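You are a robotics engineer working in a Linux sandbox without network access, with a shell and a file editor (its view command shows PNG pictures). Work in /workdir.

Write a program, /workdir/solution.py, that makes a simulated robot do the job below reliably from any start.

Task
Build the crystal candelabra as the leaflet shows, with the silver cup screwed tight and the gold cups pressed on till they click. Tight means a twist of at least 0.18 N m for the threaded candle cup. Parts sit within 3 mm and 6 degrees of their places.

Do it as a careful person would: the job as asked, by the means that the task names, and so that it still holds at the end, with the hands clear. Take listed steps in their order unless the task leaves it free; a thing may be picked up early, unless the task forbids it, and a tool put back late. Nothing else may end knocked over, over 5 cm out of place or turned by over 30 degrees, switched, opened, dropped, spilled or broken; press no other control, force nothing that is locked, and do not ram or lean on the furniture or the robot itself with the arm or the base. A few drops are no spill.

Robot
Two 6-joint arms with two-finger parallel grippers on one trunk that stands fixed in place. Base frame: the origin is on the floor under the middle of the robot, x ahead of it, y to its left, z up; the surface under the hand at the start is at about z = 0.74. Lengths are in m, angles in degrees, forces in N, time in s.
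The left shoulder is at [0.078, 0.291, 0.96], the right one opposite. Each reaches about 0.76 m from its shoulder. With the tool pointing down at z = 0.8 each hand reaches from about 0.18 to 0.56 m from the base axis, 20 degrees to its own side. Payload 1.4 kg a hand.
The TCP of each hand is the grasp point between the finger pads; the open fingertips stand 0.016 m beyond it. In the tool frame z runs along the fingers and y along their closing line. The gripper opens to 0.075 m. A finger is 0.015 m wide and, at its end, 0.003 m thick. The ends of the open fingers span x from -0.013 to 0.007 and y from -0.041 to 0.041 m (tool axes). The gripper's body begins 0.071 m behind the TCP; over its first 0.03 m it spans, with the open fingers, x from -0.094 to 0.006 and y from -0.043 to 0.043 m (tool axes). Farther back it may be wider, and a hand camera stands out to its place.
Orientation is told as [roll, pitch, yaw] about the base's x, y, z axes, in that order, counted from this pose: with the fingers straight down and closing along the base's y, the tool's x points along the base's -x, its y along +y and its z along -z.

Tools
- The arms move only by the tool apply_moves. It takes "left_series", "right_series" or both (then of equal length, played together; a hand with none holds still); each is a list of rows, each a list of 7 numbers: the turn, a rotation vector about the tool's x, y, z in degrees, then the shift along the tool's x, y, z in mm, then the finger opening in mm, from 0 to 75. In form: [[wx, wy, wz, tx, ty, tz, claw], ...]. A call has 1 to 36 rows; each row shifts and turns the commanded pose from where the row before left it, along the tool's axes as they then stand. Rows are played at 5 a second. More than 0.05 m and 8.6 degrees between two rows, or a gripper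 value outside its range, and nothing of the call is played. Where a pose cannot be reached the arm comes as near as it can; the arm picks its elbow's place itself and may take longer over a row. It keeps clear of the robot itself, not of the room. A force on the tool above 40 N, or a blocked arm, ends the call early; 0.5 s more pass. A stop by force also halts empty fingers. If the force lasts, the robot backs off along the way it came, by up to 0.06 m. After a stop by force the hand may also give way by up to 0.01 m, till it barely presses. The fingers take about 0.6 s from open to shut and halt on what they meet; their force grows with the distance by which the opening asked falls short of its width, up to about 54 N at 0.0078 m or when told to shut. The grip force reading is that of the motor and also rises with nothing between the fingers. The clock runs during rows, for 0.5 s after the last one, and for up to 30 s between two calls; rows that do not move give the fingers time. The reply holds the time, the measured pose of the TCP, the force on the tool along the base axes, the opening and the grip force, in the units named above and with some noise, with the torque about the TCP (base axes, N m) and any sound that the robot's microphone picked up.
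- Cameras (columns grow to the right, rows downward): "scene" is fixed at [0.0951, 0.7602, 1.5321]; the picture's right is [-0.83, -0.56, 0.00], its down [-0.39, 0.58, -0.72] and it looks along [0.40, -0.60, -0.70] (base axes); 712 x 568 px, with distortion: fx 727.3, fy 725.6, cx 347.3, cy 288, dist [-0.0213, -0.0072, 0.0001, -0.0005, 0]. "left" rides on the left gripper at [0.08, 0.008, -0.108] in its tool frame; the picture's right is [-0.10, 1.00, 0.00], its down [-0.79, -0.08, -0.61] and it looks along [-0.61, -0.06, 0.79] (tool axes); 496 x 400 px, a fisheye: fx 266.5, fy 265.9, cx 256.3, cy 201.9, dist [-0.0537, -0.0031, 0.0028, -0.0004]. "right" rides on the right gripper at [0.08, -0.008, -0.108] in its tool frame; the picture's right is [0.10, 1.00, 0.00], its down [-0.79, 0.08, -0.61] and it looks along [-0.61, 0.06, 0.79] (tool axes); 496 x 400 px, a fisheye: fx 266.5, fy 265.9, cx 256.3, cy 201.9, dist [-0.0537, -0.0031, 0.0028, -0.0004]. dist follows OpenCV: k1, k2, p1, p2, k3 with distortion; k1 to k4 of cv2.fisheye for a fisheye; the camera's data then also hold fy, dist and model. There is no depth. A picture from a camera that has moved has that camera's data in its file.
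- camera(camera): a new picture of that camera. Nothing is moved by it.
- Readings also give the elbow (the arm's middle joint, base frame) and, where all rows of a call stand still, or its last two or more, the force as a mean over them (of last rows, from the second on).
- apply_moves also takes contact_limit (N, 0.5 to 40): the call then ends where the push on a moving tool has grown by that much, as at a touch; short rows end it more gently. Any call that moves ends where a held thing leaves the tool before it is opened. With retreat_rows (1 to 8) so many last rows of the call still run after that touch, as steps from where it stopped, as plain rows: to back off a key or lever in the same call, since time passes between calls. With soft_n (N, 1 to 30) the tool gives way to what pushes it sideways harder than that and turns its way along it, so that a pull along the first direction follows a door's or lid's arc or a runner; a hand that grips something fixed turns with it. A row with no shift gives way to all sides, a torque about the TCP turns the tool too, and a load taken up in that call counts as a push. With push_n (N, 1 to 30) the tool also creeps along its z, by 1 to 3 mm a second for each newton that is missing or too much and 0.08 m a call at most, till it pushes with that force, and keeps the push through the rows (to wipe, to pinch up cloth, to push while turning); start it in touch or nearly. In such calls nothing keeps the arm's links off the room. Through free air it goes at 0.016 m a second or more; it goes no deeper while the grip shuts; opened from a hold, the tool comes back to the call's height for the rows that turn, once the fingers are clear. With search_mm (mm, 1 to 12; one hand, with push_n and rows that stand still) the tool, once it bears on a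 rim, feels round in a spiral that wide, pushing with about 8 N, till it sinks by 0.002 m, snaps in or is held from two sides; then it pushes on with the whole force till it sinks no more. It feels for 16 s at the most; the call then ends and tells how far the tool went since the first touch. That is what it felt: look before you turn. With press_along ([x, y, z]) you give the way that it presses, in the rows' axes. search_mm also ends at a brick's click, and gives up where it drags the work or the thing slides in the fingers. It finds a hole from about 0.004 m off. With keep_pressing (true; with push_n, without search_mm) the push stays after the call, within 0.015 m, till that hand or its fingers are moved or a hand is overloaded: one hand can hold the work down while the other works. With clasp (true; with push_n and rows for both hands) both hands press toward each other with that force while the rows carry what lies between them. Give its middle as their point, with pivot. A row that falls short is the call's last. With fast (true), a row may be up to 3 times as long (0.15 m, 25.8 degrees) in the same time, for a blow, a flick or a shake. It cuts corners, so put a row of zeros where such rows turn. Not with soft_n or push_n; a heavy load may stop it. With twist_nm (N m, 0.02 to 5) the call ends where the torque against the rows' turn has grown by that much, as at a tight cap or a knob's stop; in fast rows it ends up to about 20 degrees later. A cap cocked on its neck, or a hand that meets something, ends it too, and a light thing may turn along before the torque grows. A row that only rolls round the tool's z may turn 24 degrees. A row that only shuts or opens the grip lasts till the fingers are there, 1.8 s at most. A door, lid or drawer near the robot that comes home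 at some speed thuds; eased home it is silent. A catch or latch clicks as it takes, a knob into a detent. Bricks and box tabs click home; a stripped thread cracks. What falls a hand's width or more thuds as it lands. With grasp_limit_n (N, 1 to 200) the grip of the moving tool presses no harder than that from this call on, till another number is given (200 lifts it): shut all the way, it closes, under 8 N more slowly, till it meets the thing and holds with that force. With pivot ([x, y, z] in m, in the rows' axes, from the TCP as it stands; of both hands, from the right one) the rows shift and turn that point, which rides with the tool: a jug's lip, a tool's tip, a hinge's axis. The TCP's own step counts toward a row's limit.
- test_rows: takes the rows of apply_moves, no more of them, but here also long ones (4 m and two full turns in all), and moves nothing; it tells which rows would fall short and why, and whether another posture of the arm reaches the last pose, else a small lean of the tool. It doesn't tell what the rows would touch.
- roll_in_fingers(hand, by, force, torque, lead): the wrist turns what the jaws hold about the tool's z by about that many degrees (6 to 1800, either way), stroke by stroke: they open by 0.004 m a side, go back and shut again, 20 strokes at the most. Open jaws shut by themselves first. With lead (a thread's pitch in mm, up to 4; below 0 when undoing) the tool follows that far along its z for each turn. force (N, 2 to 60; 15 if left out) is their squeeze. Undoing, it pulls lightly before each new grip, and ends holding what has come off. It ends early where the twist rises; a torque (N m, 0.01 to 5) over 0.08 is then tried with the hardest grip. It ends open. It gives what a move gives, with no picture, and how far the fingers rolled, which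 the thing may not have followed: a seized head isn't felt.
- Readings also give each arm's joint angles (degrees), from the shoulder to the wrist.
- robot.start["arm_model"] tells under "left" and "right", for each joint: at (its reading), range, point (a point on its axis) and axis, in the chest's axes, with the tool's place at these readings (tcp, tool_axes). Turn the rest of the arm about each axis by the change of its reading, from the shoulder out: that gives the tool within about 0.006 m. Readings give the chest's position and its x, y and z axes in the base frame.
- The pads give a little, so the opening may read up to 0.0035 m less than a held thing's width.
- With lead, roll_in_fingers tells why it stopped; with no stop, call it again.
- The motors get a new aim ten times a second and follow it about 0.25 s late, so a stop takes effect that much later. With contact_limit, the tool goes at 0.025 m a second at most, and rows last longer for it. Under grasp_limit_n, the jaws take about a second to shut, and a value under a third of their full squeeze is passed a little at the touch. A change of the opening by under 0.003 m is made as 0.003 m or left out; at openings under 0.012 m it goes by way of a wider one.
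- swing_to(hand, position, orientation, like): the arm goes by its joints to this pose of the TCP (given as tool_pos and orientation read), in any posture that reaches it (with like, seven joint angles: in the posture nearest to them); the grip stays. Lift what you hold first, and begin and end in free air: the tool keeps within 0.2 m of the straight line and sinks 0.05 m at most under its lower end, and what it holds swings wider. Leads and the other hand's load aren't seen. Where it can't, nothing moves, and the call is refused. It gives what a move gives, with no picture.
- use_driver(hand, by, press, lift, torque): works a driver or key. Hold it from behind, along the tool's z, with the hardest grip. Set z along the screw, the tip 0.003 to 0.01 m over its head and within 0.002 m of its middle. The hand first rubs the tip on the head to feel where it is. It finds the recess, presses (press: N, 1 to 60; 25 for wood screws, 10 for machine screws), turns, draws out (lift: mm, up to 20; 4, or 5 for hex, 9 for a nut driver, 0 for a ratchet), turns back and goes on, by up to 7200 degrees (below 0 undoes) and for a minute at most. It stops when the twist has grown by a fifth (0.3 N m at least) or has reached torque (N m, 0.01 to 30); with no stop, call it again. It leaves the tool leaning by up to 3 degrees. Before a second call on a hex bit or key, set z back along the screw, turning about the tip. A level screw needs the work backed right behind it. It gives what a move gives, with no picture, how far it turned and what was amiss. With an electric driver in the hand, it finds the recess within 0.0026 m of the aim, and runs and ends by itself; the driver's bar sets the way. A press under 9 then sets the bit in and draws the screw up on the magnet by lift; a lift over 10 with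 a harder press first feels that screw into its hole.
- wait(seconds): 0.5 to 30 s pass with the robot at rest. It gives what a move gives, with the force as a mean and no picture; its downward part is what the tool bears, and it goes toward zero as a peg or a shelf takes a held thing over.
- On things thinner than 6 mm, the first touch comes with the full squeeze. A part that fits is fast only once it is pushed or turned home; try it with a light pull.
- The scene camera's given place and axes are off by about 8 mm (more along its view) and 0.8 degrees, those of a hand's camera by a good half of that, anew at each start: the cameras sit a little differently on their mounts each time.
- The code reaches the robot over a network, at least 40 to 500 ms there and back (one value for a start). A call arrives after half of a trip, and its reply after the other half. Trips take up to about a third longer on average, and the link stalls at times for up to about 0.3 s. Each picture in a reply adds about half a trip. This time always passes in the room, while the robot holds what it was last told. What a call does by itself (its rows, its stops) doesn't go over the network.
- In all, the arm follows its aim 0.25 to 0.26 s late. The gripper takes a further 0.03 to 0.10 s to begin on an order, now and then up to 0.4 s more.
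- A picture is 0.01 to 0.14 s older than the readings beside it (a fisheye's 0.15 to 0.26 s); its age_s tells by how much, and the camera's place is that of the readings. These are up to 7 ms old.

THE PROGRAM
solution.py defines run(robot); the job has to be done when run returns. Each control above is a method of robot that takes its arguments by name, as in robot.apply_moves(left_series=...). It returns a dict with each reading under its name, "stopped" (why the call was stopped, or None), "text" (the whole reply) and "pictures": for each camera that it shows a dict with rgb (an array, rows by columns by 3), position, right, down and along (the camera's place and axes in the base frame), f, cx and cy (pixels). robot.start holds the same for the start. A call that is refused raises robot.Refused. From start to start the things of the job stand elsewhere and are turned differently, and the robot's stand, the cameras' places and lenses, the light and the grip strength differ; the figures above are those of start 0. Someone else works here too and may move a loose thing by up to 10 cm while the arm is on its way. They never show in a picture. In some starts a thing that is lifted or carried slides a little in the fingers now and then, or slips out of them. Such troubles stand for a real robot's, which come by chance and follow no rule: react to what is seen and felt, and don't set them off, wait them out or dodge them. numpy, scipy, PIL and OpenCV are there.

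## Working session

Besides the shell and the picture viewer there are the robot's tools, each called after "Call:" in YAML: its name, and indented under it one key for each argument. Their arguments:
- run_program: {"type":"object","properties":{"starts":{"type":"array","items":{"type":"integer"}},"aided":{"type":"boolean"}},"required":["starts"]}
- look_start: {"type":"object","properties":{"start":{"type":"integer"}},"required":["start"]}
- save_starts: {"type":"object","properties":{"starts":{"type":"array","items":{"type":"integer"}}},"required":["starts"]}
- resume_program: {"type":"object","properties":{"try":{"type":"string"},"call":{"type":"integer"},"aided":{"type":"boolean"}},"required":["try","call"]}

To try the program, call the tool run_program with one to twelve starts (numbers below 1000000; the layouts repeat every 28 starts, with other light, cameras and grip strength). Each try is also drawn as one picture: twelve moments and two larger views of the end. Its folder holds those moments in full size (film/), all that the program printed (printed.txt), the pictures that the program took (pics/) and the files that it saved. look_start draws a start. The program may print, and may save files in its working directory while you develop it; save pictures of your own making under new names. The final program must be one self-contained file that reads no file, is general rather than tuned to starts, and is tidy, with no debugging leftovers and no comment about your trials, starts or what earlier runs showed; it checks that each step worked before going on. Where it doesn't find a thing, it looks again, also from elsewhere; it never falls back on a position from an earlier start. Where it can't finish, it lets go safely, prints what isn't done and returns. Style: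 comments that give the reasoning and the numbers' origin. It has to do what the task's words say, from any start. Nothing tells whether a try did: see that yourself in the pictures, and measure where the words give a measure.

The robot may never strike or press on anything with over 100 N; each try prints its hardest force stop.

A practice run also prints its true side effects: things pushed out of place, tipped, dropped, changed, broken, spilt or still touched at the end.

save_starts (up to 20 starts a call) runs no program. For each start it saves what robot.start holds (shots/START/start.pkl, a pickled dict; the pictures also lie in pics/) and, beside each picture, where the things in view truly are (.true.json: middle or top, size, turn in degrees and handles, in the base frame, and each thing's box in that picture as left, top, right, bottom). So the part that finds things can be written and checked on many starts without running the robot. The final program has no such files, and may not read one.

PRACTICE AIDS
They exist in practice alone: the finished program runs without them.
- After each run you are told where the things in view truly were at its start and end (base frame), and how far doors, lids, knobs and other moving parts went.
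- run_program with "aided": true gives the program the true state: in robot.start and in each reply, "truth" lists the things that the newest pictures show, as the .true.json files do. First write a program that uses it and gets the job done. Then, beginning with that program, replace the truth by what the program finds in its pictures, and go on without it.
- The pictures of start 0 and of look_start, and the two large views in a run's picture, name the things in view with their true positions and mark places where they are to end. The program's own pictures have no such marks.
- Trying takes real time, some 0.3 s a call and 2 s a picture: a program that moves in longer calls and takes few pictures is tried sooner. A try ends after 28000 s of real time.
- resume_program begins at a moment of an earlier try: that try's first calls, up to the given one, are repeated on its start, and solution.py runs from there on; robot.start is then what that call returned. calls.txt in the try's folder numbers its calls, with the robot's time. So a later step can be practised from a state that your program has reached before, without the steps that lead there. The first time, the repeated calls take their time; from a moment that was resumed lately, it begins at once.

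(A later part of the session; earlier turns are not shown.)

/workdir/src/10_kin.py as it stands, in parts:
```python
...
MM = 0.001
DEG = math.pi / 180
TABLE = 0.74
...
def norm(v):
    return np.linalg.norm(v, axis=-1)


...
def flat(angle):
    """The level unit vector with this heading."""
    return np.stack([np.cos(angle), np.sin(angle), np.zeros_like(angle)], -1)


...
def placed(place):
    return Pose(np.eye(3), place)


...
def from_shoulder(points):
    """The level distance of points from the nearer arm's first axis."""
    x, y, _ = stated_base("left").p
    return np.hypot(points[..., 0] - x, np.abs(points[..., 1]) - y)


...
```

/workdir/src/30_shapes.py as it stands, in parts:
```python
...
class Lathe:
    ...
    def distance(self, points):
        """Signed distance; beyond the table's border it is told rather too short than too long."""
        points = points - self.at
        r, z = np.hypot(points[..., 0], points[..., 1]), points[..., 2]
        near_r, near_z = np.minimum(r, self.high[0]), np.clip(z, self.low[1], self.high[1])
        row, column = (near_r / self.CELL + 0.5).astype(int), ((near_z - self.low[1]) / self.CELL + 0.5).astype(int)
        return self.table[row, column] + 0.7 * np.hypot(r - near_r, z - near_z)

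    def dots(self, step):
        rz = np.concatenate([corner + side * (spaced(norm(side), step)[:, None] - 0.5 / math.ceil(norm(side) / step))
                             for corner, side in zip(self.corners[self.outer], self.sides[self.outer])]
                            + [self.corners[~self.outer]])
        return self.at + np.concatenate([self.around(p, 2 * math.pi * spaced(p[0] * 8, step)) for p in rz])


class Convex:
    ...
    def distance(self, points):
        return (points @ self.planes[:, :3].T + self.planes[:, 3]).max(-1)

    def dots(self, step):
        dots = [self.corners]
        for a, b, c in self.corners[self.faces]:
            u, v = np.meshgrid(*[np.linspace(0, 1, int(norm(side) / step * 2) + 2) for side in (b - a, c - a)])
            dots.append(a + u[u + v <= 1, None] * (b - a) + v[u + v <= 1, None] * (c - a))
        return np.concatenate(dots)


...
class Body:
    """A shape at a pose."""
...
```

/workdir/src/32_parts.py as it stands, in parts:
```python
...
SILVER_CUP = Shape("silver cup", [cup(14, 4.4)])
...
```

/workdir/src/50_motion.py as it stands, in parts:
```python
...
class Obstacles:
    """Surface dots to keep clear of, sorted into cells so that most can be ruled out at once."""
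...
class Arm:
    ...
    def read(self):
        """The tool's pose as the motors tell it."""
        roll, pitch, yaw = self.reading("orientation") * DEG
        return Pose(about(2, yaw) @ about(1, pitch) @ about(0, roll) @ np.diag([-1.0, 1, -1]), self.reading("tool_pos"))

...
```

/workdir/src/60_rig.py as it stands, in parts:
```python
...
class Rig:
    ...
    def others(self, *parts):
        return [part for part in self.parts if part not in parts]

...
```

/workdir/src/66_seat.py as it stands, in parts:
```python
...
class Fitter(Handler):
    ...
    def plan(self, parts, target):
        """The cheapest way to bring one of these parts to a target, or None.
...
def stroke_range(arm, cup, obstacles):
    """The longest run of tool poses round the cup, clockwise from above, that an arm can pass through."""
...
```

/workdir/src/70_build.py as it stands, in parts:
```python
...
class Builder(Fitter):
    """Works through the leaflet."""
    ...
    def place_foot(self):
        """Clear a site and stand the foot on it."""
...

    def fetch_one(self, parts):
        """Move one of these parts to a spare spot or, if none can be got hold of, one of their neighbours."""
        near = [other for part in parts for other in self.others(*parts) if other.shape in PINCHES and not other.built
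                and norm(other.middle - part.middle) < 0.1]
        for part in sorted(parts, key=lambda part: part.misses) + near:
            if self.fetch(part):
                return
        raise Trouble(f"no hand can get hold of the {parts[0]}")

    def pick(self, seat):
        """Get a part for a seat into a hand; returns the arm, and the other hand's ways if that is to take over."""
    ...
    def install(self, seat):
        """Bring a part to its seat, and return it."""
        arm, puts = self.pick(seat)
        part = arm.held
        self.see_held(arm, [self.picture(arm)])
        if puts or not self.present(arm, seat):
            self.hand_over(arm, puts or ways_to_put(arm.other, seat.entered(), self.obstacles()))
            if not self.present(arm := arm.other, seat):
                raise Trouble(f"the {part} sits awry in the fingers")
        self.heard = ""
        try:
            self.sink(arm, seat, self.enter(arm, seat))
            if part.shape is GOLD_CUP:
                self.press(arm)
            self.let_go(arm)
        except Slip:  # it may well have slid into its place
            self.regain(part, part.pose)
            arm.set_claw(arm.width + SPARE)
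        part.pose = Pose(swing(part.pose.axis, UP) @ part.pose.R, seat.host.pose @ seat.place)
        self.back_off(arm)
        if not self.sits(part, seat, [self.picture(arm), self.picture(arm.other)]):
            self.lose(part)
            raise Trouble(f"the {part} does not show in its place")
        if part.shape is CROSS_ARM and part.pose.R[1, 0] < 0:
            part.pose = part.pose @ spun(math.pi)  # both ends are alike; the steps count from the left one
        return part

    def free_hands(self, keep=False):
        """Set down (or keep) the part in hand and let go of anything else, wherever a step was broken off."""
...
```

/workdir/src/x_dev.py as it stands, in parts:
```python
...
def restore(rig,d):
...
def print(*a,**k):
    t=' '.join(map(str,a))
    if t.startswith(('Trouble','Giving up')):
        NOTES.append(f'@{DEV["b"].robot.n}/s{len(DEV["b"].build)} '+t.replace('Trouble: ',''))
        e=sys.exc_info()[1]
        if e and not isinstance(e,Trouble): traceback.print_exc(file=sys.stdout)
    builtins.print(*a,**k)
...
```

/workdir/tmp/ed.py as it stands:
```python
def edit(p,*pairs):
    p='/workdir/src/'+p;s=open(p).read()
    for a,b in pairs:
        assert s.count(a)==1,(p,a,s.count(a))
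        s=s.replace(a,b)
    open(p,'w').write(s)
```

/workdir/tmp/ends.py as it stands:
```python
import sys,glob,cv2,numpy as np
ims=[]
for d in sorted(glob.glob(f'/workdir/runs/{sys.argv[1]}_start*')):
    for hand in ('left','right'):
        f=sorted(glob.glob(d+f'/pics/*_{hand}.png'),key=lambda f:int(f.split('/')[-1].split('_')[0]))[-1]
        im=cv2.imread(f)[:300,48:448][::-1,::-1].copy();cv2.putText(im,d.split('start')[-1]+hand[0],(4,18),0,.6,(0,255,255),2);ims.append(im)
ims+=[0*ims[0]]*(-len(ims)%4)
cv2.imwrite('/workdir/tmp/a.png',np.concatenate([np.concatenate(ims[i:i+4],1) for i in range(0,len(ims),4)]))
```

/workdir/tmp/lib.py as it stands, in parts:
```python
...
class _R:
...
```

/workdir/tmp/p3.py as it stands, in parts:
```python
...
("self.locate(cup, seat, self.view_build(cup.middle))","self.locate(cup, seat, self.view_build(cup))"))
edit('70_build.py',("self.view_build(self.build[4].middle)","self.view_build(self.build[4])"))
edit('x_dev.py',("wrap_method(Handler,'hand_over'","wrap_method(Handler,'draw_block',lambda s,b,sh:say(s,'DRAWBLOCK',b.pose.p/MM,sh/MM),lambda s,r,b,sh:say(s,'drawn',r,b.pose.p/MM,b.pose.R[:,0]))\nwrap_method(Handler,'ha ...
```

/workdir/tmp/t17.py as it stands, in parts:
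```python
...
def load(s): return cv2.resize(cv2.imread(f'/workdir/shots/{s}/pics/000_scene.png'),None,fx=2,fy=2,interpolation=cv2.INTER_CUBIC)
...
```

```bash
cd /workdir; cat src/50_motion.py; cat src/x_dev.py
```

```text
# ======================================================================================
# Keeping clear of things, and moving an arm
# ======================================================================================

JOINT_LEVERS = np.array([0.5, 0.5, 0.45, 0.25, 0.2, 0.14])  # about how far the hand is from each axis
WIDE_OPEN = 75 * MM
SHORT_OF_REACH = "held back by its reach"


class Obstacles:
    """Surface dots to keep clear of, sorted into cells so that most can be ruled out at once."""

    def __init__(self, dots):
        dots = np.concatenate([[(0, 0, -1.0)], *dots])
        cells = np.floor(dots / (16 * MM)) @ [1, 1e3, 1e6]
        _, index, self.counts = np.unique(cells, return_inverse=True, return_counts=True)
        self.dots, self.firsts = dots[np.argsort(index)], np.cumsum(self.counts) - self.counts
        low, high = np.minimum.reduceat(self.dots, self.firsts), np.maximum.reduceat(self.dots, self.firsts)
        self.centres, self.radii = (low + high) / 2, norm(high - low) / 2

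    def gap(self, body, within):
        """The body's distance from the dots at each of its poses, told only up to `within`."""
        poses = body.pose[...]
        gaps, middles, reach = np.full(len(poses.p), within), poses @ body.shape.middle, body.shape.radius + within
        beyond = np.maximum(middles.min(0, initial=9) - self.centres, self.centres - middles.max(0, initial=-9)).max(1)
        cells = np.nonzero(beyond < self.radii + reach)[0]
        pose, cell = np.nonzero(cdist(middles, self.centres[cells]) < self.radii[cells] + reach)
        cell = cells[cell]
        rough = body.shape.distance(poses[pose].local(self.centres[cell]))
        np.minimum.at(gaps, pose, rough + self.radii[cell])
        near = (rough - self.radii[cell] < gaps[pose]) & (gaps[pose] > 0)
        pose, cell = pose[near], cell[near]
        counts = self.counts[cell]
        dot = np.repeat(self.firsts[cell] - np.cumsum(counts) + counts, counts) + np.arange(counts.sum())
        pose = np.repeat(pose, counts)
        np.minimum.at(gaps, pose, body.shape.distance(poses[pose].local(self.dots[dot])))
        return gaps


def height(body):
    """How far the body's lowest point is above the table."""
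    return body.pose.p[..., 2] + (body.pose.R[..., 2, :] @ body.shape.hull.T).min(-1) - TABLE


def off_trunk(body):
    """How far a body is from where the controller would hold it off the robot itself.

    It keeps about 0.025 m from a bench (x up to 0.153, z up to 0.855), from the arms' stands on that
    (0.054 m round each first axis, z up to 1.005) and from the mast between them (0.03 m round x = -0.05).
    """
    corners = body.pose.p[..., None, :] + body.shape.corners @ body.pose.R.swapaxes(-1, -2)
    x, y, z = np.moveaxis(corners, -1, 0)
    bench = np.hypot(np.maximum(x - 0.153, 0), np.maximum(z - 0.855, 0))
    stand = np.hypot(np.maximum(from_shoulder(corners) - 0.054, 0), np.maximum(z - 1.005, 0))
    return np.minimum.reduce([bench, stand, np.hypot(x + 0.05, y) - 0.03]).min(-1) - 0.022


def ways_out(tool):
    """Directions in which an open hand may leave what stands between its fingers."""
    level = unit(tool.axis * [1, 1, 0] - 0.01 * tool.R[:, 0])
    return unit(np.array([-tool.axis, UP - tool.axis, UP, -level, 0.3 * UP - level]))


def joint_line(a, b, step):
    """Postures from a (left out) to b, so that no part of the arm moves much more than a step between two."""
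    count = max(1, math.ceil(norm((b - a) * JOINT_LEVERS) / step))
    return a + (b - a) * (np.arange(1, count + 1) / count)[:, None]


class Arm:
    """One arm in true coordinates, with the part that it holds."""

    def __init__(self, rig, hand):
        self.rig, self.hand, self.model = rig, hand, ArmModel(hand)
        self.aim, self.claw = self.read, WIDE_OPEN
        # The part in the fingers, its pose in the tool frame, the grip that was meant, and the gap that it gave.
        self.held = self.in_hand = self.grip = self.width = None
        self.load = NO_LOAD  # what the command makes up for
        self.shunned = np.zeros((0, 6))  # postures in which the present step has failed
        self.nudge = np.zeros(6)  # the turn and shift by which its camera is known to be off, until it moves

    @property
    def other(self):
        return self.rig.arms[OTHER[self.hand]]

    def reading(self, name):
        return np.asarray(self.rig.reading[f"{self.hand}_{name}"], float)

    @property
    def read(self):
        """The tool's pose as the motors tell it."""
        roll, pitch, yaw = self.reading("orientation") * DEG
        return Pose(about(2, yaw) @ about(1, pitch) @ about(0, roll) @ np.diag([-1.0, 1, -1]), self.reading("tool_pos"))

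    @property
    def q(self):
        """The true joint angles."""
        read = inverse(self.model.stated, self.read)
        return self.model.true_joints(read, self.model.torque(read, self.load))

    @property
    def tool(self):
        return forward(self.model.base, self.q)

    @property
    def gap(self):
        return float(self.reading("finger_gap"))

    def joints(self, tool):
        return inverse(self.model.base, tool)

    def bodies(self, q=None, gap=None, cargo=None):
        """Fingers, palm, camera, links and any cargo (a body in the tool frame), now or at the given postures."""
        q = self.q if q is None else q
        origins, axes = link_frames(self.model.base, q)
        links = [Body(shape, Pose(axes[..., k, :, :], origins[..., k, :])) for k, shape in LINK_SHAPES.items()]
        gap = gap if gap is not None else self.gap if self.held else self.claw
        tool = forward(self.model.base, q)
        return gripper(self.hand, tool, gap) + links + ([Body(cargo.shape, tool @ cargo.pose)] if cargo else [])

    def clearance(self, q, obstacles, gap=None, cargo=None, within=0.03, table=True):
        """For each posture, how far the arm and its cargo are from table, trunk and obstacles."""
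        bodies = self.bodies(q, gap, cargo)
        clear = np.minimum.reduce([height(body) for body in bodies if table] + [np.full(len(q), within)]
                                  + [off_trunk(body) for body in bodies[:4] + bodies[6:]])
        for body in bodies:
            live = np.nonzero(clear > 0)[0]
            clear[live] = np.minimum(clear[live], obstacles.gap(Body(body.shape, body.pose[live]), within))
        return clear

    @property
    def cargo(self):
        return self.held and Body(self.held.shape, self.in_hand)

    def has_room(self, q, obstacles, margin):
        """Whether the arm can take all of these postures, and keeps a margin from things in them."""
        q = q.reshape(-1, 6)
        return self.model.slack(q).min() > 1 * DEG and self.clearance(q, obstacles, cargo=self.cargo).min() > margin

    def route(self, goal, obstacles, margin=18 * MM):
        """A free way to a posture: straight if it can be, else over a roadmap whose legs are checked on demand."""
        if self.model.slack(goal) < -0.5 * DEG:
            raise NoWay(f"out of reach of the {self.hand} arm")
        ends = np.array([self.q, goal])
        room = self.clearance(ends, obstacles, cargo=self.cargo)
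        room -= 0.3 * np.abs(room)

        def free(q):
            # Near an end that is itself close to something, the margin is only built up gradually.
            need = (room + cdist(q * JOINT_LEVERS, ends * JOINT_LEVERS) ** 2 / 1.5).min(1)
            return self.clearance(q, obstacles, cargo=self.cargo, within=margin) >= np.minimum(need, margin)

        nodes, random = ends, np.random.default_rng(0)
        blocked, known = {}, set()
        for spread in (0, 0.15, 0.3, 0.6):
            if spread:  # more postures, scattered round the straight way and rather above it
                more = ends[0] + (ends[1] - ends[0]) * random.uniform(-0.1, 1.1, (150, 1)).clip(0, 1)
                more += random.normal(0, spread, more.shape) - np.array([0, 1, 0.5, -1, 0, 0]) * spread
                # The way out of a tight place is mostly straight back or up.
                for tool in (forward(self.model.base, end) for end in ends if len(nodes) == 2):
                    out = ways_out(tool)[:, None] * np.array([0.03, 0.06, 0.11])[:, None]
                    more = np.r_[self.joints(tool.shifted(np.r_[out.reshape(-1, 3), out[:, 2] + 0.1 * UP])), more]
                more = more[self.model.slack(more) > 1 * DEG]
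                nodes = np.r_[nodes, more[free(more)][:80]]
            cost, hands = cdist(nodes * JOINT_LEVERS, nodes * JOINT_LEVERS) + 0.05, forward(self.model.base, nodes).p
            legs, news = hands - hands[:, None], list(blocked.items())
            for _ in range(80):
                # Legs that take the hand past a place where another leg was blocked are tried later.
                for (i, k), place in news:
                    share = np.clip((legs * (place - hands)[:, None]).sum(2) / (norm(legs) ** 2 + 1e-9), 0, 1)
                    cost += 0.08 * np.exp(-(norm((hands - place)[:, None] + share[..., None] * legs) / 0.04) ** 2)
                    cost[i, k] = cost[k, i] = np.inf
                before, path = dijkstra(cost, indices=1, return_predecessors=True)[1], [0]
                if before[0] < 0:
                    break
                while path[-1] != 1:
                    path.append(before[path[-1]])
                for leg in zip(path, path[1:]):
                    if leg not in known:
                        line = joint_line(nodes[leg[0]], nodes[leg[1]], 12 * MM)
                        if len(hits := line[~free(line)]):
                            news = [(leg, forward(self.model.base, hits[len(hits) // 2]).p)]
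                            blocked.update(news)
                            break
                    known.add(leg)
                else:
                    return nodes[path]
        if margin > 5 * MM:  # the calibrated arm is good to some 3 mm
            return self.route(goal, obstacles, 0.45 * margin)
        raise NoWay(f"no free way for the {self.hand} arm")

    def rows(self, aims):
        """Rows that take the commanded pose through these poses."""
        claw = float(np.clip(self.claw, 0, WIDE_OPEN) / MM)
        return [[*np.r_[rotvec(last.R.T @ aim.R) / DEG, last.local(aim.p) / MM].tolist(), claw]
                for last, aim in zip([self.aim] + aims, aims)]

    def play(self, aims, **options):
        """Command these poses in turn; returns why the move ended early, if it did."""
        steps, self.nudge = [], np.zeros(6)
        for last, aim in zip([self.aim] + aims, aims):
            move = aim.minus(last)
            count = 1 + int(max(norm(move[:3]) / (8.5 * DEG), norm(move[3:]) / (49 * MM)))  # the most for one row
            steps += [last.plus(move * k / count) for k in range(1, count)] + [aim]
        for some in (steps[first:first + 36] for first in range(0, len(steps), 36)):  # a call takes 36 rows
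            stopped = self.rig.call("apply_moves", **{f"{self.hand}_series": self.rows(some)}, **options)
            text = self.rig.reading["text"]
            stopped = stopped or (SHORT_OF_REACH if "out of reach" in text else None)
            self.aim = self.command(self.q, self.load) if stopped else some[-1]
            if stopped and self.held:
                self.rig.call("wait", seconds=1)  # if the part is gone, the fingers shut meanwhile
            self.rig.check_hands()
            if stopped or "leant on" in text:
                return stopped or "leaning on something"
        return None

    def command(self, q, load):
        """What to ask of the soft joints so that they come to rest at q under this load."""
        lead = load_torque(self.model.base, q, load) / STIFFNESS
        return forward(self.model.stated, self.model.read_joints(q, load) - lead)

    @property
    def lag(self):
        """How far the tool trails its command for other reasons than its load: friction, or a touch."""
        return self.aim.minus(self.command(self.q, self.load))

    def follow(self, nodes):
        """Travel through these postures, at some two thirds of what a row may do."""
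        # The commanded pose is only known by adding up rows; on average it has no lag.
        self.aim = self.aim.plus(-0.3 * self.lag)
        legs = [joint_line(a, b, 2 * MM) for a, b in zip(nodes, nodes[1:])]
        corners = np.cumsum([len(leg) for leg in legs]) - 1
        dense, aims, last = self.command(np.concatenate(legs), self.load), [], self.aim
        for k in range(corners[-1] + 1):
            move = dense[k].minus(last)
            if k in corners or norm(move[:3]) > 7 * DEG or norm(move[3:]) > 35 * MM:
                aims.append(last := dense[k])
        if stopped := self.play(aims + [last]):
            raise Blocked(f"the {self.hand} arm was {stopped}")

    def line(self, start, goal, step=10 * MM):
        """Postures on the straight line from one tool pose (left out) to another."""
        move = goal.minus(start)
        count = max(1, math.ceil(norm(move[3:]) / step), math.ceil(norm(move[:3]) / (5 * DEG)))
        return self.joints(start.plus(move * (np.arange(1, count + 1) / count)[:, None]))

    def glide(self, goal, step=10 * MM, load=None):
        """Move the tool straight to a pose, keeping its present lag; a new load is taken up first."""
        lag, load, aims = self.lag, self.load if load is None else load, []
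        ramp = int(norm(load[:3] - self.load[:3]) / 3)  # 3 N a row
        for k in range(ramp):
            force = self.load[:3] + (load[:3] - self.load[:3]) * (k + 1) / (ramp + 1)
            aims.append(self.command(self.q, np.r_[force, load[3:]]).plus(lag))
        q = self.line(self.tool, goal, step)
        if self.model.slack(q).min() < -1 * DEG:
            raise Trouble(f"out of reach of the {self.hand} arm")
        line, self.load = self.command(q, load).plus(lag), load
        if (stopped := self.play(aims + [line[k] for k in [*range(len(q)), -1]])) not in (None, SHORT_OF_REACH):
            raise Blocked(f"the {self.hand} arm was {stopped}")

    def come_to(self, goal, step, within, tries):
        """Move the tool straight to a pose, and work off what friction leaves of that."""
        for _ in range(tries):
            self.glide(goal, step)
            # Friction alone makes the tool trail its command by up to 5 mm at the end of the arm's reach.
            if min(short := norm(goal.p - self.tool.p), norm(self.lag[3:])) > 6 * MM:
                raise Blocked(f"the {self.hand} hand is held back by {short / MM:.0f} mm")
            if short < within:
                break

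    def approach(self, goal, way, step=10 * MM):
        """Bring the open hand onto a thing from this offset, with a halt halfway; if it meets anything it goes back."""
        start = self.tool
        try:
            self.come_to(goal.shifted(way / 2), step, 0, 1)
            self.come_to(goal, step, 1.2 * MM, 4)
        except Blocked:
            self.relax()
            self.glide(start)
            raise

    def weight(self, share=1.0):
        """The load of the part in the fingers."""
        weight, middle = WEIGHTS[self.held.shape]
        return np.r_[-UP * weight * share, self.in_hand @ (UP * middle * MM)]

    def relax(self):
        """Stop pressing on whatever the hand touches."""
        self.play([self.command(self.q, self.load)])

    def set_claw(self, opening, **options):
        self.claw = opening
        return self.play([self.aim], **options)


# ---------------- development harness (never part of the final program) ----------------
import pickle, os, time, traceback
np.set_printoptions(precision=2,suppress=True,linewidth=170)
SHAPES={s.name:s for s in COLOURS}
class Counted:
    def __init__(s,robot,n=0): s.r,s.n,s.start,s.pics,s.spent=robot,n,robot.start,[],0.
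    def __getattr__(s,name):
        if name=='Refused': return s.r.Refused
        def f(**kw):
            t=time.time();r=getattr(s.r,name)(**kw);s.n+=1;s.spent+=time.time()-t
            if name!='camera' and name!='test_rows':
                extra=[l for l in r['text'].split('\n') if not l.startswith(('t:','left_','right_','chest','left joints','right joints'))]
                if extra: print(f'   [{s.n}] {name}:',' | '.join(extra))
            return r
        return f
def P2(p): return None if p is None else (p.R,p.p)
def snapshot(rig,**more):
    allp=rig.parts+rig.lost+[r for p in rig.lost for r,_ in p.riders]
    ix=lambda p:None if p is None else allp.index(p)
    def enc(p):
        return dict(host=ix(p.host),built=p.built,place=p.place,fast=p.fast,score=p.score,misses=p.misses,home=p.home and (P2(p.home[0]),ix(p.home[1])),riders=[(ix(r),P2(q)) for r,q in p.riders] if p in rig.lost else [])
    return dict(n=rig.robot.n,parts=[(p.shape.name,P2(p.pose),enc(p)) for p in allp],counts=(len(rig.parts),len(rig.lost)),clutter=rig.clutter,barred=np.packbits(rig.barred) if np.ndim(rig.barred) else None,
        ghost=[(b.shape.name,P2(b.pose)) for b in getattr(rig,'ghost',[])],build={k:ix(p) for k,p in getattr(rig,'build',{}).items()},
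        arms={h:dict(err=a.model.errors,aim=P2(a.aim),claw=a.claw,load=a.load,held=ix(a.held),in_hand=P2(a.in_hand),width=a.width,g=a.held and (P2(a.grip.tool),)+tuple(a.grip)[1:]) for h,a in rig.arms.items()},reading={k:v for k,v in rig.reading.items() if k not in('pictures','truth')},**more)
def restore(rig,d):
    allp=[]
    for n,p,v in d['parts']: allp.append(Part(SHAPES[n],p and Pose(*p)));vars(allp[-1]).update(v)
    at=lambda i:None if i is None else allp[i]
    for p in allp: p.host=at(p.host);p.home=p.home and (Pose(*p.home[0]),at(p.home[1]));p.riders=[(at(i),Pose(*q)) for i,q in p.riders]
    a,b=d.get('counts',(len(allp),0));rig.parts,rig.lost=allp[:a],allp[a:a+b]
    if 'counts' not in d:
        for p in allp:
            if p.shape is CANDLE: p.host=[q for q in allp if q.shape is CANDLE_BLOCK][0]
    if d.get('barred') is not None: rig.barred=np.unpackbits(d['barred'])[:Chart.CELLS[...,0].size].reshape(Chart.CELLS.shape[:2])>0
    rig.clutter=d['clutter'];rig.ghost=[Body(SHAPES[n],Pose(*p)) for n,p in d.get('ghost',[])];B=d.get('build',[]);rig.build={k:at(i) for k,i in (B.items() if isinstance(B,dict) else enumerate(B))}
    for k,p in rig.build.items():
        if k and p.place is None: p.place=np.array(STEPS[k][2])*MM
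    if 'reading' in d: rig.reading=d['reading']
    for h,a in rig.arms.items():
        e=d['arms'][h];a.model.set(e['err'])
        if 'aim' in e:
            a.aim,a.claw,a.load=Pose(*e['aim']),e['claw'],e['load']
            if e['held'] is not None and 'g' in e: a.held=at(e['held']);a.in_hand=Pose(*e['in_hand']);a.width=e['width'];a.grip=Grip(Pose(*e['g'][0]),*e['g'][1:])
    rig.robot.n=d.get('n',0)
def checkpoint(rig,name,**more):
    pickle.dump(snapshot(rig,**more),open(f'ck_{name}.pkl','wb'));print(f'== checkpoint {name} at call {rig.robot.n} t={rig.reading["t"]}')
def overlay(p,bodies,others=(),size=400,zoom=None,centre=None,gain=1.3,draw=True):
    c=p.project(bodies[0].middle if centre is None else centre)
    r=zoom or min(150,max(14,1.25*bodies[0].shape.radius*p.focal[0]/norm(bodies[0].middle-p.camera.p)))
    k=size/(2*r);M=np.array([[-k,0,size/2+k*c[0]],[0,-k,size/2+k*c[1]]])
    im=cv2.warpAffine(np.clip(p.rgb*gain,0,255).astype('u1'),M,(size,size),flags=cv2.INTER_CUBIC)
    if draw:
        pts,t,w=visible_edges(bodies,p,list(others))
        for x in p.project(pts)@M[:,:2].T+M[:,2]: cv2.circle(im,(int(x[0]*8),int(x[1]*8)),5,(0,255,0),-1,cv2.LINE_AA,3)
    return im
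DEV={'n':0,'rig':None}
_picture=Rig.picture
def picture(self,arm):
    self.rest()
    data=self.robot.camera(camera=arm.hand)['pictures'][arm.hand]
    p=Picture(data,arm.model,arm.gap,arm.other.bodies(),arm.load);p.place(arm.nudge);p.n=self.robot.n;DEV['rig']=self
    os.makedirs('raw',exist_ok=True)
    d=snapshot(self,data=data,hand=arm.hand);d['clutter']=d['barred']=None
    pickle.dump(d,open(f'raw/{p.n:04d}.pkl','wb'))
    return p
Rig.picture=picture
_fit=fit
def fit(guesses,pictures,others=(),**kw):
    _fit(guesses,pictures,others,**kw);out=np.zeros((len(pictures),6))
    if DEV['rig'] is not None and len(pictures)<=3 and not DEV.get('quiet'):
        os.makedirs('dbg',exist_ok=True)
        print(f'   fit@{[p.n for p in pictures]}','; '.join(f"{g.bodies[0].shape.name} s={g.score:.2f} n={g.seen:.0f} d={(g.free@g.state)[3:]/MM} r={(g.free@g.state)[:3]/DEG}" for g in guesses))
        for p,nu in zip(pictures,out):
            keep=p.camera;p.camera=Pose(turn(-nu[:3])@keep.R,keep.p-nu[3:])
            im=overlay(p,[b for g in guesses for b in g.bodies],others,size=320,zoom=None if len(guesses)==1 else 65 if guesses[-1].within<1 else 170);p.camera=keep
            cv2.putText(im,f'{p.n} {p.hand[0]} '+' '.join(f'{g.score:.2f}' for g in guesses),(3,14),0,.5,(255,255,0),1,cv2.LINE_AA)
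            DEV['n']+=1;cv2.imwrite(f'dbg/{p.n:04d}_{DEV["n"]:03d}.jpg',im[:,:,::-1],[1,93])
    return out

def angle_between(a,b): return np.arctan2(norm(np.cross(a,b)),(a*b).sum(-1))
def jlag(a): return (inverse(a.model.stated,a.aim)-inverse(a.model.stated,a.command(a.q,a.load)))/DEG
def tell(a,tag): print(f'   {tag}: lag',a.lag[3:]/MM,'jlag',jlag(a),'tau',load_torque(a.model.base,a.q,a.load)[1:5],'F',a.reading('contact_force'),'gap',round(a.gap/MM,1))

def wrap_method(cls,name,before=None,after=None):
    f=getattr(cls,name)
    def g(self,*a,**k):
        if before: before(self,*a,**k)
        r=f(self,*a,**k)
        if after: after(self,r,*a,**k)
        return r
    setattr(cls,name,g)
def say(rig,*a): print(f'[{rig.robot.n}]',*a)
def rs(r): return f"{r.part} at {r.part.middle[:2]} {r.arm.hand} cost {r.cost:.1f} pitch {r.grip.pitch} z{r.grip.place[2]/MM:.0f} spot {r.grip.spot[::2]/MM} lean {np.arccos(-r.tool.axis[2])/DEG:.0f} lift {r.lift/MM:.1f}"
wrap_method(Handler,'take',lambda s,r:say(s,'TAKE',rs(r)))
wrap_method(Handler,'close_on',None,lambda s,r,a,p,g:say(s,'closed',r,round(a.gap/MM,1),'lag',a.lag[3:]/MM))
wrap_method(Handler,'draw_block',lambda s,b,sh:say(s,'DRAWBLOCK',b.pose.p/MM,sh/MM),lambda s,r,b,sh:say(s,'drawn',r,b.pose.p/MM,b.pose.R[:,0]))
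wrap_method(Handler,'hand_over',lambda s,*a:say(s,'HANDOVER'))
wrap_method(Handler,'set_down',lambda s,a,*x,**k:say(s,'SETDOWN',a.held),lambda s,r,a,*x,**k:say(s,'set down',a.tool.p))
wrap_method(Surveyor,'look_near',lambda s,spot:say(s,'LOOKNEAR',spot,[str(p) for p in s.lost]),lambda s,r,spot:say(s,'still lost',[str(p) for p in s.lost]))
wrap_method(Surveyor,'look_round',lambda s:say(s,'LOOKROUND',[str(p) for p in s.lost]))
wrap_method(Rig,'regain',None,lambda s,r,p,pose,host=None:s.robot.n>79 and say(s,'regain',p,p.middle,p.pose.axis,round(p.score,2)))
wrap_method(Fitter,'lower',None,lambda s,r,a,d,step:say(s,f'lower {d/MM:.1f} short {r/MM:.1f} lag',a.lag[3:]/MM,'z',round((a.held.pose.p[2]-TABLE)/MM,1)))
wrap_method(Fitter,'line_up',lambda s,a,seat,aside:say(s,'line_up',a.hand,aside/MM),lambda s,r,a,seat,aside:say(s,'lined',(a.held.pose.p-r.pose@seat.mouth)/MM,'tilt',round(angle_between(a.held.pose.axis,UP)/DEG,1)))
wrap_method(Fitter,'locate',None,lambda s,r,p,seat,pics:say(s,'locate',p,round(r[0],2),r[1]/MM,round(angle_between(p.pose.axis,UP)/DEG,1)))
wrap_method(Fitter,'has_given_way',None,lambda s,r,a:say(s,'GIVENWAY' if r else 'entered',a.held,round(a.held.score,2)))
_disp=displacement
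def displacement(b,p,o):
    r=_disp(b,p,o)
    if r.any(): builtins.print(f'   [{p.n}] displaced',p.hand,r/MM)
    return r
wrap_method(Fitter,'sits',None,lambda s,r,p,seat,pics:r or say(s,'NOTSEATED',p))
wrap_method(Builder,'recover',lambda s,keep:say(s,'RECOVER',keep))
wrap_method(Builder,'do_step',lambda s,k:print('#####',k,STEPS[k][0].name),lambda s,r,k:checkpoint(s,f'{k+1:02d}'))
wrap_method(Builder,'inspect',lambda s:say(s,'INSPECT'))
wrap_method(Builder,'choose_site',lambda s:(checkpoint(s,'00'),print('found',' '.join(f'{p.shape.name[:4]}{p.score:.2f}' for p in s.parts),'lost',[str(p) for p in s.lost])))
def _stock(s,pics): DEV['quiet']=1
wrap_method(Surveyor,'take_stock',_stock,lambda s,r,p:DEV.update(quiet=0))
wrap_method(Surveyor,'seek',_stock,lambda s,r,p:DEV.update(quiet=0))
CK=open('/workdir/tmp/CK').read().strip()
import builtins,sys
NOTES=[]
def print(*a,**k):
    t=' '.join(map(str,a))
    if t.startswith(('Trouble','Giving up')):
        NOTES.append(f'@{DEV["b"].robot.n}/s{len(DEV["b"].build)} '+t.replace('Trouble: ',''))
        e=sys.exc_info()[1]
        if e and not isinstance(e,Trouble): traceback.print_exc(file=sys.stdout)
    builtins.print(*a,**k)
_run,_init,_survey=run,Builder.__init__,Builder.survey
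def _i(s,robot): _init(s,robot);DEV['b']=s
Builder.__init__=_i
if CK: Builder.survey=lambda s:restore(s,pickle.load(open(CK,'rb'))) or []
def run(robot):
    try: _run(Counted(robot))
    except Exception: traceback.print_exc(file=sys.stdout)
    b=DEV['b']
    builtins.print('.'+' '*2000)
    builtins.print('END steps',len(b.build),'calls',b.robot.n,'t',b.reading['t'],'cpu',round(time.process_time()),'\n'+'\n'.join(NOTES[:14]))
def _before_glide(a,goal,*x,**k): DEV['g']=(a.tool,a.lag)
def _after_glide(a,r,goal,*x,**k):
    if norm(goal.p-a.tool.p)>4*MM or DEV.get('loud'):
        t,l=DEV['g'];say(a.rig,'glide',a.hand,(goal.p-t.p)/MM,'short',(goal.p-a.tool.p)/MM,'lag was',l[3:]/MM,'is',a.lag[3:]/MM,'jlag',jlag(a),'F',a.reading('contact_force'),'low',np.array([height(b) for b in a.bodies()[:4]])/MM)
wrap_method(Arm,'glide',_before_glide,_after_glide)
```

```bash
cd /workdir; grep -n -B14 -A14 "Trouble: the work is no longer" runs/041_start12/printed.txt | cut -c1-230; for f in $(grep -l "Trouble: something tall" runs/*/printed.txt); do echo $f; grep -A6 "Trouble: something tall" $f | grep -i "LOOKNEAR\|regain" | cut -c1-200; done; grep -h "regain.*block" runs/*/printed.txt | cut -c1-150 | head -20
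```

```text
221-[387] LOOKNEAR [ 0.38 -0.03  0.84] ['drop']
222-   fit@[391, 394, 397] foot s=0.17 n=5786 d=[-2.27 -0.51  0.  ] r=[0. 0. 0.]
223-   fit@[391, 394, 397] drip dish s=0.53 n=984 d=[0.4  0.02 0.  ] r=[0. 0. 0.]
224-[397] regain foot [ 0.32 -0.02  0.82] [0. 0. 1.] 0.36
225-[397] still lost ['drop']
226-[397] TAKE drop at [0.46 0.43] left cost 2.0 pitch -36 z52 spot [ 3.  11.5] lean 49 lift 0.0
227-   fit@[400] candle block s=0.53 n=399 d=[0.47 2.44 0.  ] r=[ 0.   0.  -0.5]
228-   fit@[400] drop s=0.42 n=198 d=[0.77 2.72 0.  ] r=[0.   0.   0.03]
229-   fit@[403] candle block s=0.44 n=376 d=[2.3  2.75 0.  ] r=[ 0.    0.   -0.61]
230-   fit@[403] drop s=0.35 n=192 d=[-0.7   1.08  0.  ] r=[ 0.  0. -1.]
231-[407] closed True 14.8 lag [-2.89  1.33  1.38]
232-   fit@[410] drop s=0.32 n=129 d=[-0.31 -0.14 -0.03] r=[-0.15 -0.87  0.13]
233-[413] line_up left [-0.  0.  0.]
234-   fit@[415, 416] foot s=0.07 n=1052 d=[ 0.07 -0.33  0.36] r=[0. 0. 0.]; cross arm s=0.06 n=4145 d=[ 0.71 -0.29 -0.  ] r=[-1.3   0.64  5.36]
235:Trouble: the work is no longer where it was.
236-[416] RECOVER 1
237-[418] SETDOWN drop
238-[424] set down [0.39 0.29 0.79]
239-[424] LOOKNEAR [ 0.38 -0.03  0.84] ['drop', 'foot', 'drop']
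240-   fit@[428, 431, 434] drip dish s=0.46 n=891 d=[-0.19 -0.53  0.  ] r=[0. 0. 0.]
241-[434] regain foot [ 0.32 -0.02  0.82] [0. 0. 1.] 0.31
242-[434] still lost ['drop', 'drop']
243-[434] LOOKNEAR [ 0.32 -0.02  0.82] ['drop', 'drop']
244-   fit@[438, 441, 444] foot s=0.14 n=7290 d=[3.05 0.34 0.  ] r=[0. 0. 0.]
245-[444] still lost ['drop', 'drop']
246-[444] LOOKNEAR [0.44 0.28 0.75] ['drop', 'drop']
247-   fit@[448, 451, 454] small ball s=0.52 n=234 d=[2.78 2.61 0.  ] r=[0. 0. 0.]
248-[454] regain drop [0.44 0.28 0.75] [-0.99  0.11  0.1 ] 0.3
249-[454] regain drop [0.44 0.28 0.75] [-0.99  0.09  0.1 ] 0.41
runs/039_start7/printed.txt
[226] LOOKNEAR [ 0.59 -0.2   0.75] ['candle block']
[233] regain candle block [ 0.59 -0.2   0.75] [0. 0. 1.] 0.69
runs/039_start8/printed.txt
[345] LOOKNEAR [ 0.51 -0.29  0.75] ['candle block']
[352] regain candle block [ 0.51 -0.29  0.75] [0. 0. 1.] 0.56
runs/048_start28/printed.txt
[147] LOOKNEAR [0.6  0.09 0.82] ['foot']
[156] regain foot [0.61 0.12 0.82] [0. 0. 1.] 0.6
runs/050_start31/printed.txt
[173] LOOKNEAR [0.54 0.13 0.82] ['foot']
[183] regain foot [0.47 0.19 0.82] [0. 0. 1.] 0.58
[233] regain candle block [ 0.59 -0.2   0.75] [0. 0. 1.] 0.69
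[352] regain candle block [ 0.51 -0.29  0.75] [0. 0. 1.] 0.56
[117] regain candle block [ 0.46 -0.21  0.76] [0. 0. 1.] 0.69
[117] regain empty block [0.49 0.37 0.77] [0. 0. 1.] 0.72
[117] regain empty block [0.58 0.37 0.77] [0. 0. 1.] 0.79
[117] regain candle block [ 0.55 -0.11  0.75] [0. 0. 1.] 0.69
[117] regain empty block [0.55 0.32 0.77] [0. 0. 1.] 0.78
[117] regain candle block [ 0.56 -0.25  0.75] [0. 0. 1.] 0.71
[117] regain empty block [0.54 0.32 0.77] [0. 0. 1.] 0.82
[117] regain candle block [ 0.55 -0.17  0.75] [0. 0. 1.] 0.7
[117] regain candle block [ 0.52 -0.28  0.75] [0. 0. 1.] 0.68
[117] regain empty block [0.59 0.27 0.77] [0. 0. 1.] 0.64
[117] regain candle block [ 0.6  -0.21  0.76] [0. 0. 1.] 0.68
[117] regain empty block [0.59 0.32 0.77] [0. 0. 1.] 0.64
[117] regain empty block [0.49 0.37 0.77] [0. 0. 1.] 0.8
[117] regain candle block [ 0.46 -0.21  0.75] [0. 0. 1.] 0.7
[117] regain empty block [0.58 0.37 0.77] [0. 0. 1.] 0.79
[117] regain candle block [ 0.55 -0.11  0.75] [0. 0. 1.] 0.68
[117] regain empty block [0.54 0.32 0.77] [0. 0. 1.] 0.82
[117] regain candle block [ 0.55 -0.17  0.75] [0. 0. 1.] 0.7
```

```bash
cd /workdir; cat src/32_parts.py; cat tmp/lib.py; cat tmp/build.sh; cat tmp/ed.py
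```

```text
# ======================================================================================
# The kit and the robot as shapes
# ======================================================================================

# The kit's parts, each upright as in the leaflet with its lowest point at the origin. The sections
# (mm) are fitted to close-up pictures of the parts, good to about 0.3 mm.

def bead(radius, height):
    """A faceted ball with flat ends and a bore."""
    end, belt = (0.52 * radius, 0), (0.87 * radius, 0.2 * height)
    half = [(4.4, 0), end, belt]
    return Lathe(half + [(radius, height / 2)] + [(r, height - z) for r, z in half[::-1]])


def cup(stem, bore):
    """A candle cup on a stem of this length."""
    return Lathe([(bore, 0), (9, 0), (9, stem), (14.5, stem + 5), (14.5, stem + 27), (12.5, stem + 27),
                  (11, stem + 22), (11, stem + 5), (0, stem + 5), (0, stem + 2), (3.8, stem + 2), (3.8, 1.5)])


ROD_TOP = 170
FOOT = Shape("foot", [Lathe([(0, 0), (66, 0), (66, 9.5), (61.5, 12.7), (20, 19.3), (14, 26), (0, 26)]),
                      Lathe([(0, 20), (3.6, 20), (3.6, ROD_TOP - 1.7), (2.4, ROD_TOP), (0, ROD_TOP)])], 4)
LARGE_BALL = Shape("large ball", [bead(21, 34)])
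SMALL_BALL = Shape("small ball", [bead(18, 30)])
RING = Shape("spacer ring", [Lathe([(5.7, 0), (10.5, 0), (14, 2.2), (14, 11.8), (10.5, 14), (5.7, 14), (4.4, 12),
                                    (4.4, 2)])])
DISH = Shape("drip dish", [Lathe([(5.5, 0), (24.5, 0), (27, 3), (27, 12), (23.5, 12), (23.5, 4), (5.5, 4)])])
DROP = Shape("drop", [Lathe([(0, 0), (4.2, 13), (4, 47), (8, 47), (8, 57), (5, 60), (3.5, 60), (2.5, 62.5),
                             (0, 62.5)])], 2)
GOLD_CUP = Shape("gold cup", [cup(8, 5.3)])
SILVER_CUP = Shape("silver cup", [cup(14, 4.4)])
CANDLE = Shape("candle", [Lathe([(0, 0), (10.2, 0), (10.2, 89), (1.5, 89), (4, 95), (0, 106)])])
# The cross arm has a post with a peg at either end, and four eyes for the drops.
POST = [(0, 0), (12.8, 0), (12.8, 10), (7.3, 15), (7.3, 19), (12, 25), (12, 28), (3.9, 28), (3.9, 39.5), (2.3, 42),
        (0, 42)]
POSTS = np.array([(120, 0, 0), (-120, 0, 0)])
EYES = np.array([(60, 0, 0), (-60, 0, 0), (0, 60, 0), (0, -60, 0)])
CROSS_ARM = Shape("cross arm", [
    Lathe([(5.6, 0), (14, 0), (14, 16), (5.6, 16), (4.4, 14), (4.4, 2)]), *[Lathe(POST, at) for at in POSTS],
    *[Lathe([(6.2, 0), (10.5, 0), (10.5, 10), (6.2, 10)], at) for at in EYES],
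    *[Convex.box((s * a, s * b), (-5.3, 5.3), (0, 10)) for s in (1, -1) for a, b in ((11, 53), (67, 110))],
    *[Convex.box((-5.3, 5.3), (s * 11, s * 53), (0, 10)) for s in (1, -1)]])
# The two wooden blocks that belong to the kit's packing: an empty one, and the one that the candles stand in.
EMPTY_BLOCK = Shape("empty block", [Convex.box((-100, 100), (-22, 22), (0, 56))], 5)
CANDLE_BLOCK = Shape("candle block", [Convex.box((-95, 95), (-27, 27), (0, 26))], 5)
CANDLE_HOLES = np.array([(-62, 0, 5), (0, 0, 5), (62, 0, 5)])

# Weight (N) and the height of its middle (mm), from the arm's lag with the part in hand.
WEIGHTS = {FOOT: (13.5, 9), LARGE_BALL: (0.8, 17), SMALL_BALL: (0.5, 15), RING: (0.4, 7), DISH: (0.3, 4),
           DROP: (0.2, 47), GOLD_CUP: (0.5, 16), SILVER_CUP: (0.5, 20), CANDLE: (0.25, 42), CROSS_ARM: (3.0, 8)}

# The gripper in the tool frame (mm), carved from pictures that each hand took of the other. A finger
# is given with its pad at y = 0, as rows of height, back edge, front edge and thickness.
FINGER_ROWS = (((16, -2, 7, 3), (0, -17.5, 7.3, 6.5)), ((0, -17.5, 7.3, 6.5), (-40, -64, 8, 23), (-55, -90, 8, 29)),
               ((-55, -90, 8, 29), (-70, -90, 8, 29)))
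FINGERS = [Shape("finger", [Convex([(x, s * y, z) for z, back, front, thick in rows for x in (back, front)
                                    for y in (0, thick)]) for rows in FINGER_ROWS], 5) for s in (1, -1)]
PALM = Shape("palm", [Convex.box((-95, 7), (-44, 44), (-88, -69)), Convex.box((-95, -35), (-44, 44), (-69, -56)),
                      Lathe([(0, -205), (31, -205), (31, -84), (0, -84)], (-44, 0, 0))], 8)
CAMERA = {hand: Shape("camera", [Convex.box((74, 101), np.array([-13, 13]) + 8 * side, (-134, -107)),
                                 Convex.box((-15, 76), np.array([-5, 5]) + 8 * side, (-126, -114))], 6)
          for hand, side in SIDE.items()}


def gripper(hand, tool, gap):
    """The bodies of a hand at a tool pose, fingers first."""
    half = tool.R[..., 1] * np.asarray(gap)[..., None] / 2
    fingers = [Body(shape, tool.shifted(side * half)) for shape, side in zip(FINGERS, (1, -1))]
    return fingers + [Body(PALM, tool), Body(CAMERA[hand], tool)]


# Hulls of the upper arm, the forearm and the wrist with its motor, each in its link's axes (mm); they are some
# 5 mm larger than the links show in the other hand's pictures.
LINK_SHAPES = {1: Shape("upper arm", [Convex.box((-40, 40), (-48, 48), (-40, 304))], 15),
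               2: Shape("forearm", [Convex([(x + a, y, z + b) for x, z in ((0, 0), (50, 60), (245, 60))
                                            for a in (-36, 36) for b in (-36, 36) for y in (-40, 40)])], 12),
               3: Shape("wrist", [Convex([(x, y, z) for x, z in ((-34, -34), (-34, 36), (28, 98), (108, 98), (108, -34))
                                          for y in (-36, 36)])], 10)}

import glob,pickle,sys,time
sys.path.insert(0,'/workdir/tmp')
from sheet import sheet
for _f in sorted(glob.glob('/workdir/src/[0-9]*.py')): exec(compile(open(_f).read(),_f,'exec'))
np.set_printoptions(precision=2,suppress=True,linewidth=170)
def overlay(p,bodies,others=(),size=400,zoom=None,centre=None,gain=1.3,draw=True):
    """crop round the bodies with their model edges"""
    c=p.project(bodies[0].middle if centre is None else centre)
    r=zoom or max(14,1.25*bodies[0].shape.radius*p.focal[0]/norm(bodies[0].middle-p.camera.p))
    k=size/(2*r);M=np.array([[-k,0,size/2+k*c[0]],[0,-k,size/2+k*c[1]]])
    im=cv2.warpAffine(np.clip(p.rgb*gain,0,255).astype('u1'),M,(size,size),flags=cv2.INTER_CUBIC)
    if draw:
        pts,t,w=visible_edges(bodies,p,list(others))
        for x in p.project(pts)@M[:,:2].T+M[:,2]: cv2.circle(im,(int(x[0]*8),int(x[1]*8)),8,(0,255,0),-1,cv2.LINE_AA,3)
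    return im
exec(open('/workdir/src/x_dev.py').read().split("DEV={")[0].split("def overlay")[0])
class _R:
    def __init__(s,reading): s.start=reading;s.n=0
def raw(run,n,cls=None):
    """rig and picture as they were at that picture of a dev run"""
    d=pickle.load(open(glob.glob(f'/workdir/runs/{run}/raw/{n:04d}.pkl')[0],'rb'))
    if d['clutter'] is None: d['clutter']=np.zeros((0,3))
    rig=(cls or Fitter)(_R(d['reading']));restore(rig,d);a=rig.arms[d['hand']]
    p=Picture(d['data'],a.model,a.gap,a.other.bodies(),a.load);p.n=n
    return rig,p
def raws(run): return sorted(int(f[-8:-4]) for f in glob.glob(f'/workdir/runs/{run}*/raw/*.pkl'))
#!/bin/bash
# build.sh [extra files...]: solution.py = numbered modules + extras
cd /workdir && python3 - "$@" <<'PY'
import glob,sys
text='\n\n\n'.join(open(f).read().strip('\n') for f in sorted(glob.glob('src/[0-9]*.py'))+sys.argv[1:])+'\n'
compile(text,'s','exec');open('solution.py','w').write(text)
PY
def edit(p,*pairs):
    p='/workdir/src/'+p;s=open(p).read()
    for a,b in pairs:
        assert s.count(a)==1,(p,a,s.count(a))
        s=s.replace(a,b)
    open(p,'w').write(s)
```

```bash
cd /workdir; export OMP_NUM_THREADS=1 OPENBLAS_NUM_THREADS=1; cp -r src old/src_ctx17; grep -n "CELLS" src/47_chart.py | head -4; cd tmp; python3 - <<'E'
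from ed import edit
edit('70_build.py',
('''    def fetch_one(self, parts):''','''    def mind_foot(self):
        """The bare foot is a loose thing like any other: if it has been moved, stand it back on its site."""
        foot = self.build[0]
        # The cameras' own errors shift it by a few millimetres from look to look.
        if len(self.build) == 1 and (not foot.built or norm(foot.pose.p - self.ghost[0].pose.p) > 15 * MM):
            self.free_hands()
            foot.built = False
            self.place_foot()

    def fetch_one(self, parts):'''),
('''        arm, puts = self.pick(seat)
''','''        self.mind_foot()
        arm, puts = self.pick(seat)
'''))
E
cd ..; ls runs/06[01]*/ck_01.pkl runs/05[78]*/ck_01.pkl | wc -l; cat > tmp/footback.py <<'E'
exec(open('/workdir/tmp/lib.py').read())
for f in sorted(glob.glob('/workdir/runs/060*/ck_01.pkl'))[:5]:
    d=pickle.load(open(f,'rb')); rig=Builder(_R(d['reading'])); restore(rig,d)
    foot=rig.build[0]; site=foot.pose.p.copy(); out=[]
    for a in range(0,360,45):
        foot.pose=placed(site+0.1*flat(a*DEG)); foot.built=False
        hit=[str(p) for p in rig.others(foot) if foot.distance(p.dots()).min()<0]
        if hit: out.append('occ'); continue
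        t=time.time(); pl=rig.plan([foot],rig.ghost[0]); out.append(f'{pl[0]:.1f}{pl[1].arm.hand[0]}' if pl else 'NONE')
    print(f.split('/')[-2],site,from_shoulder(site).round(3),out)
    foot.pose=placed(site)
# screwing reach against the distance from the shoulder
for x in np.arange(0.36,0.45,0.01):
    cup=Body(SILVER_CUP,placed(np.array([x,0.06,TABLE+0.163])))
    print(round(x,2),from_shoulder(cup.pose.p).round(3),[len(stroke_range(a,cup,Obstacles([])).p) for a in rig.arms.values()])
E
python3 tmp/footback.py
```

```text
53:    CELLS = grid(np.arange(0.14, 0.86, CELL), np.arange(-0.76, 0.76, CELL), [LEVEL])[:, :, 0]
70:        way = picture.camera.p - self.CELLS
72:        pixels = picture.project(self.CELLS[shown])
89:        near = norm(self.CELLS - body.middle) < body.shape.radius + margin
24
060_start63 [0.42 0.15 0.74] 0.39 ['occ', 'occ', '0.1l', 'occ', 'occ', 'occ', '0.0r', '0.0r']
060_start64 [0.4  0.11 0.74] 0.39 ['occ', 'occ', 'occ', 'occ', '0.1r', '0.1r', '0.0r', '0.0r']
060_start67 [0.32 0.12 0.74] 0.314 ['occ', 'occ', '0.1r', 'occ', '0.1r', '0.1r', '0.1r', '0.0r']
060_start70 [0.38 0.07 0.74] 0.393 ['0.0r', 'occ', 'occ', 'occ', '0.1r', 'occ', 'occ', '0.0r']
060_start71 [ 0.32 -0.12  0.74] 0.313 ['0.0r', 'occ', '0.1r', '0.1r', '0.1l', '0.1l', '0.1l', '0.0r']
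0.36 0.384 [31, 0]
0.37 0.392 [31, 0]
0.38 0.4 [31, 0]
0.39 0.408 [31, 0]
0.4 0.416 [12, 0]
0.41 0.424 [10, 0]
0.42 0.433 [8, 0]
0.43 0.441 [6, 0]
0.44 0.449 [4, 0]
0.45 0.458 [3, 0]
```

```bash
cd /workdir; tmp/build.sh; md5sum solution.py; diff old/final_candidate_1.py solution.py; rm -f tmp/a.png; python3 tmp/ends.py 063
```

```text
5fe0d6070a85a875b19d4873b3832130  solution.py
2800a2801,2809
>     def mind_foot(self):
>         """The bare foot is a loose thing like any other: if it has been moved, stand it back on its site."""
>         foot = self.build[0]
>         # The cameras' own errors shift it by a few millimetres from look to look.
>         if len(self.build) == 1 and (not foot.built or norm(foot.pose.p - self.ghost[0].pose.p) > 15 * MM):
>             self.free_hands()
>             foot.built = False
>             self.place_foot()
> 
2826a2836
>         self.mind_foot()
```

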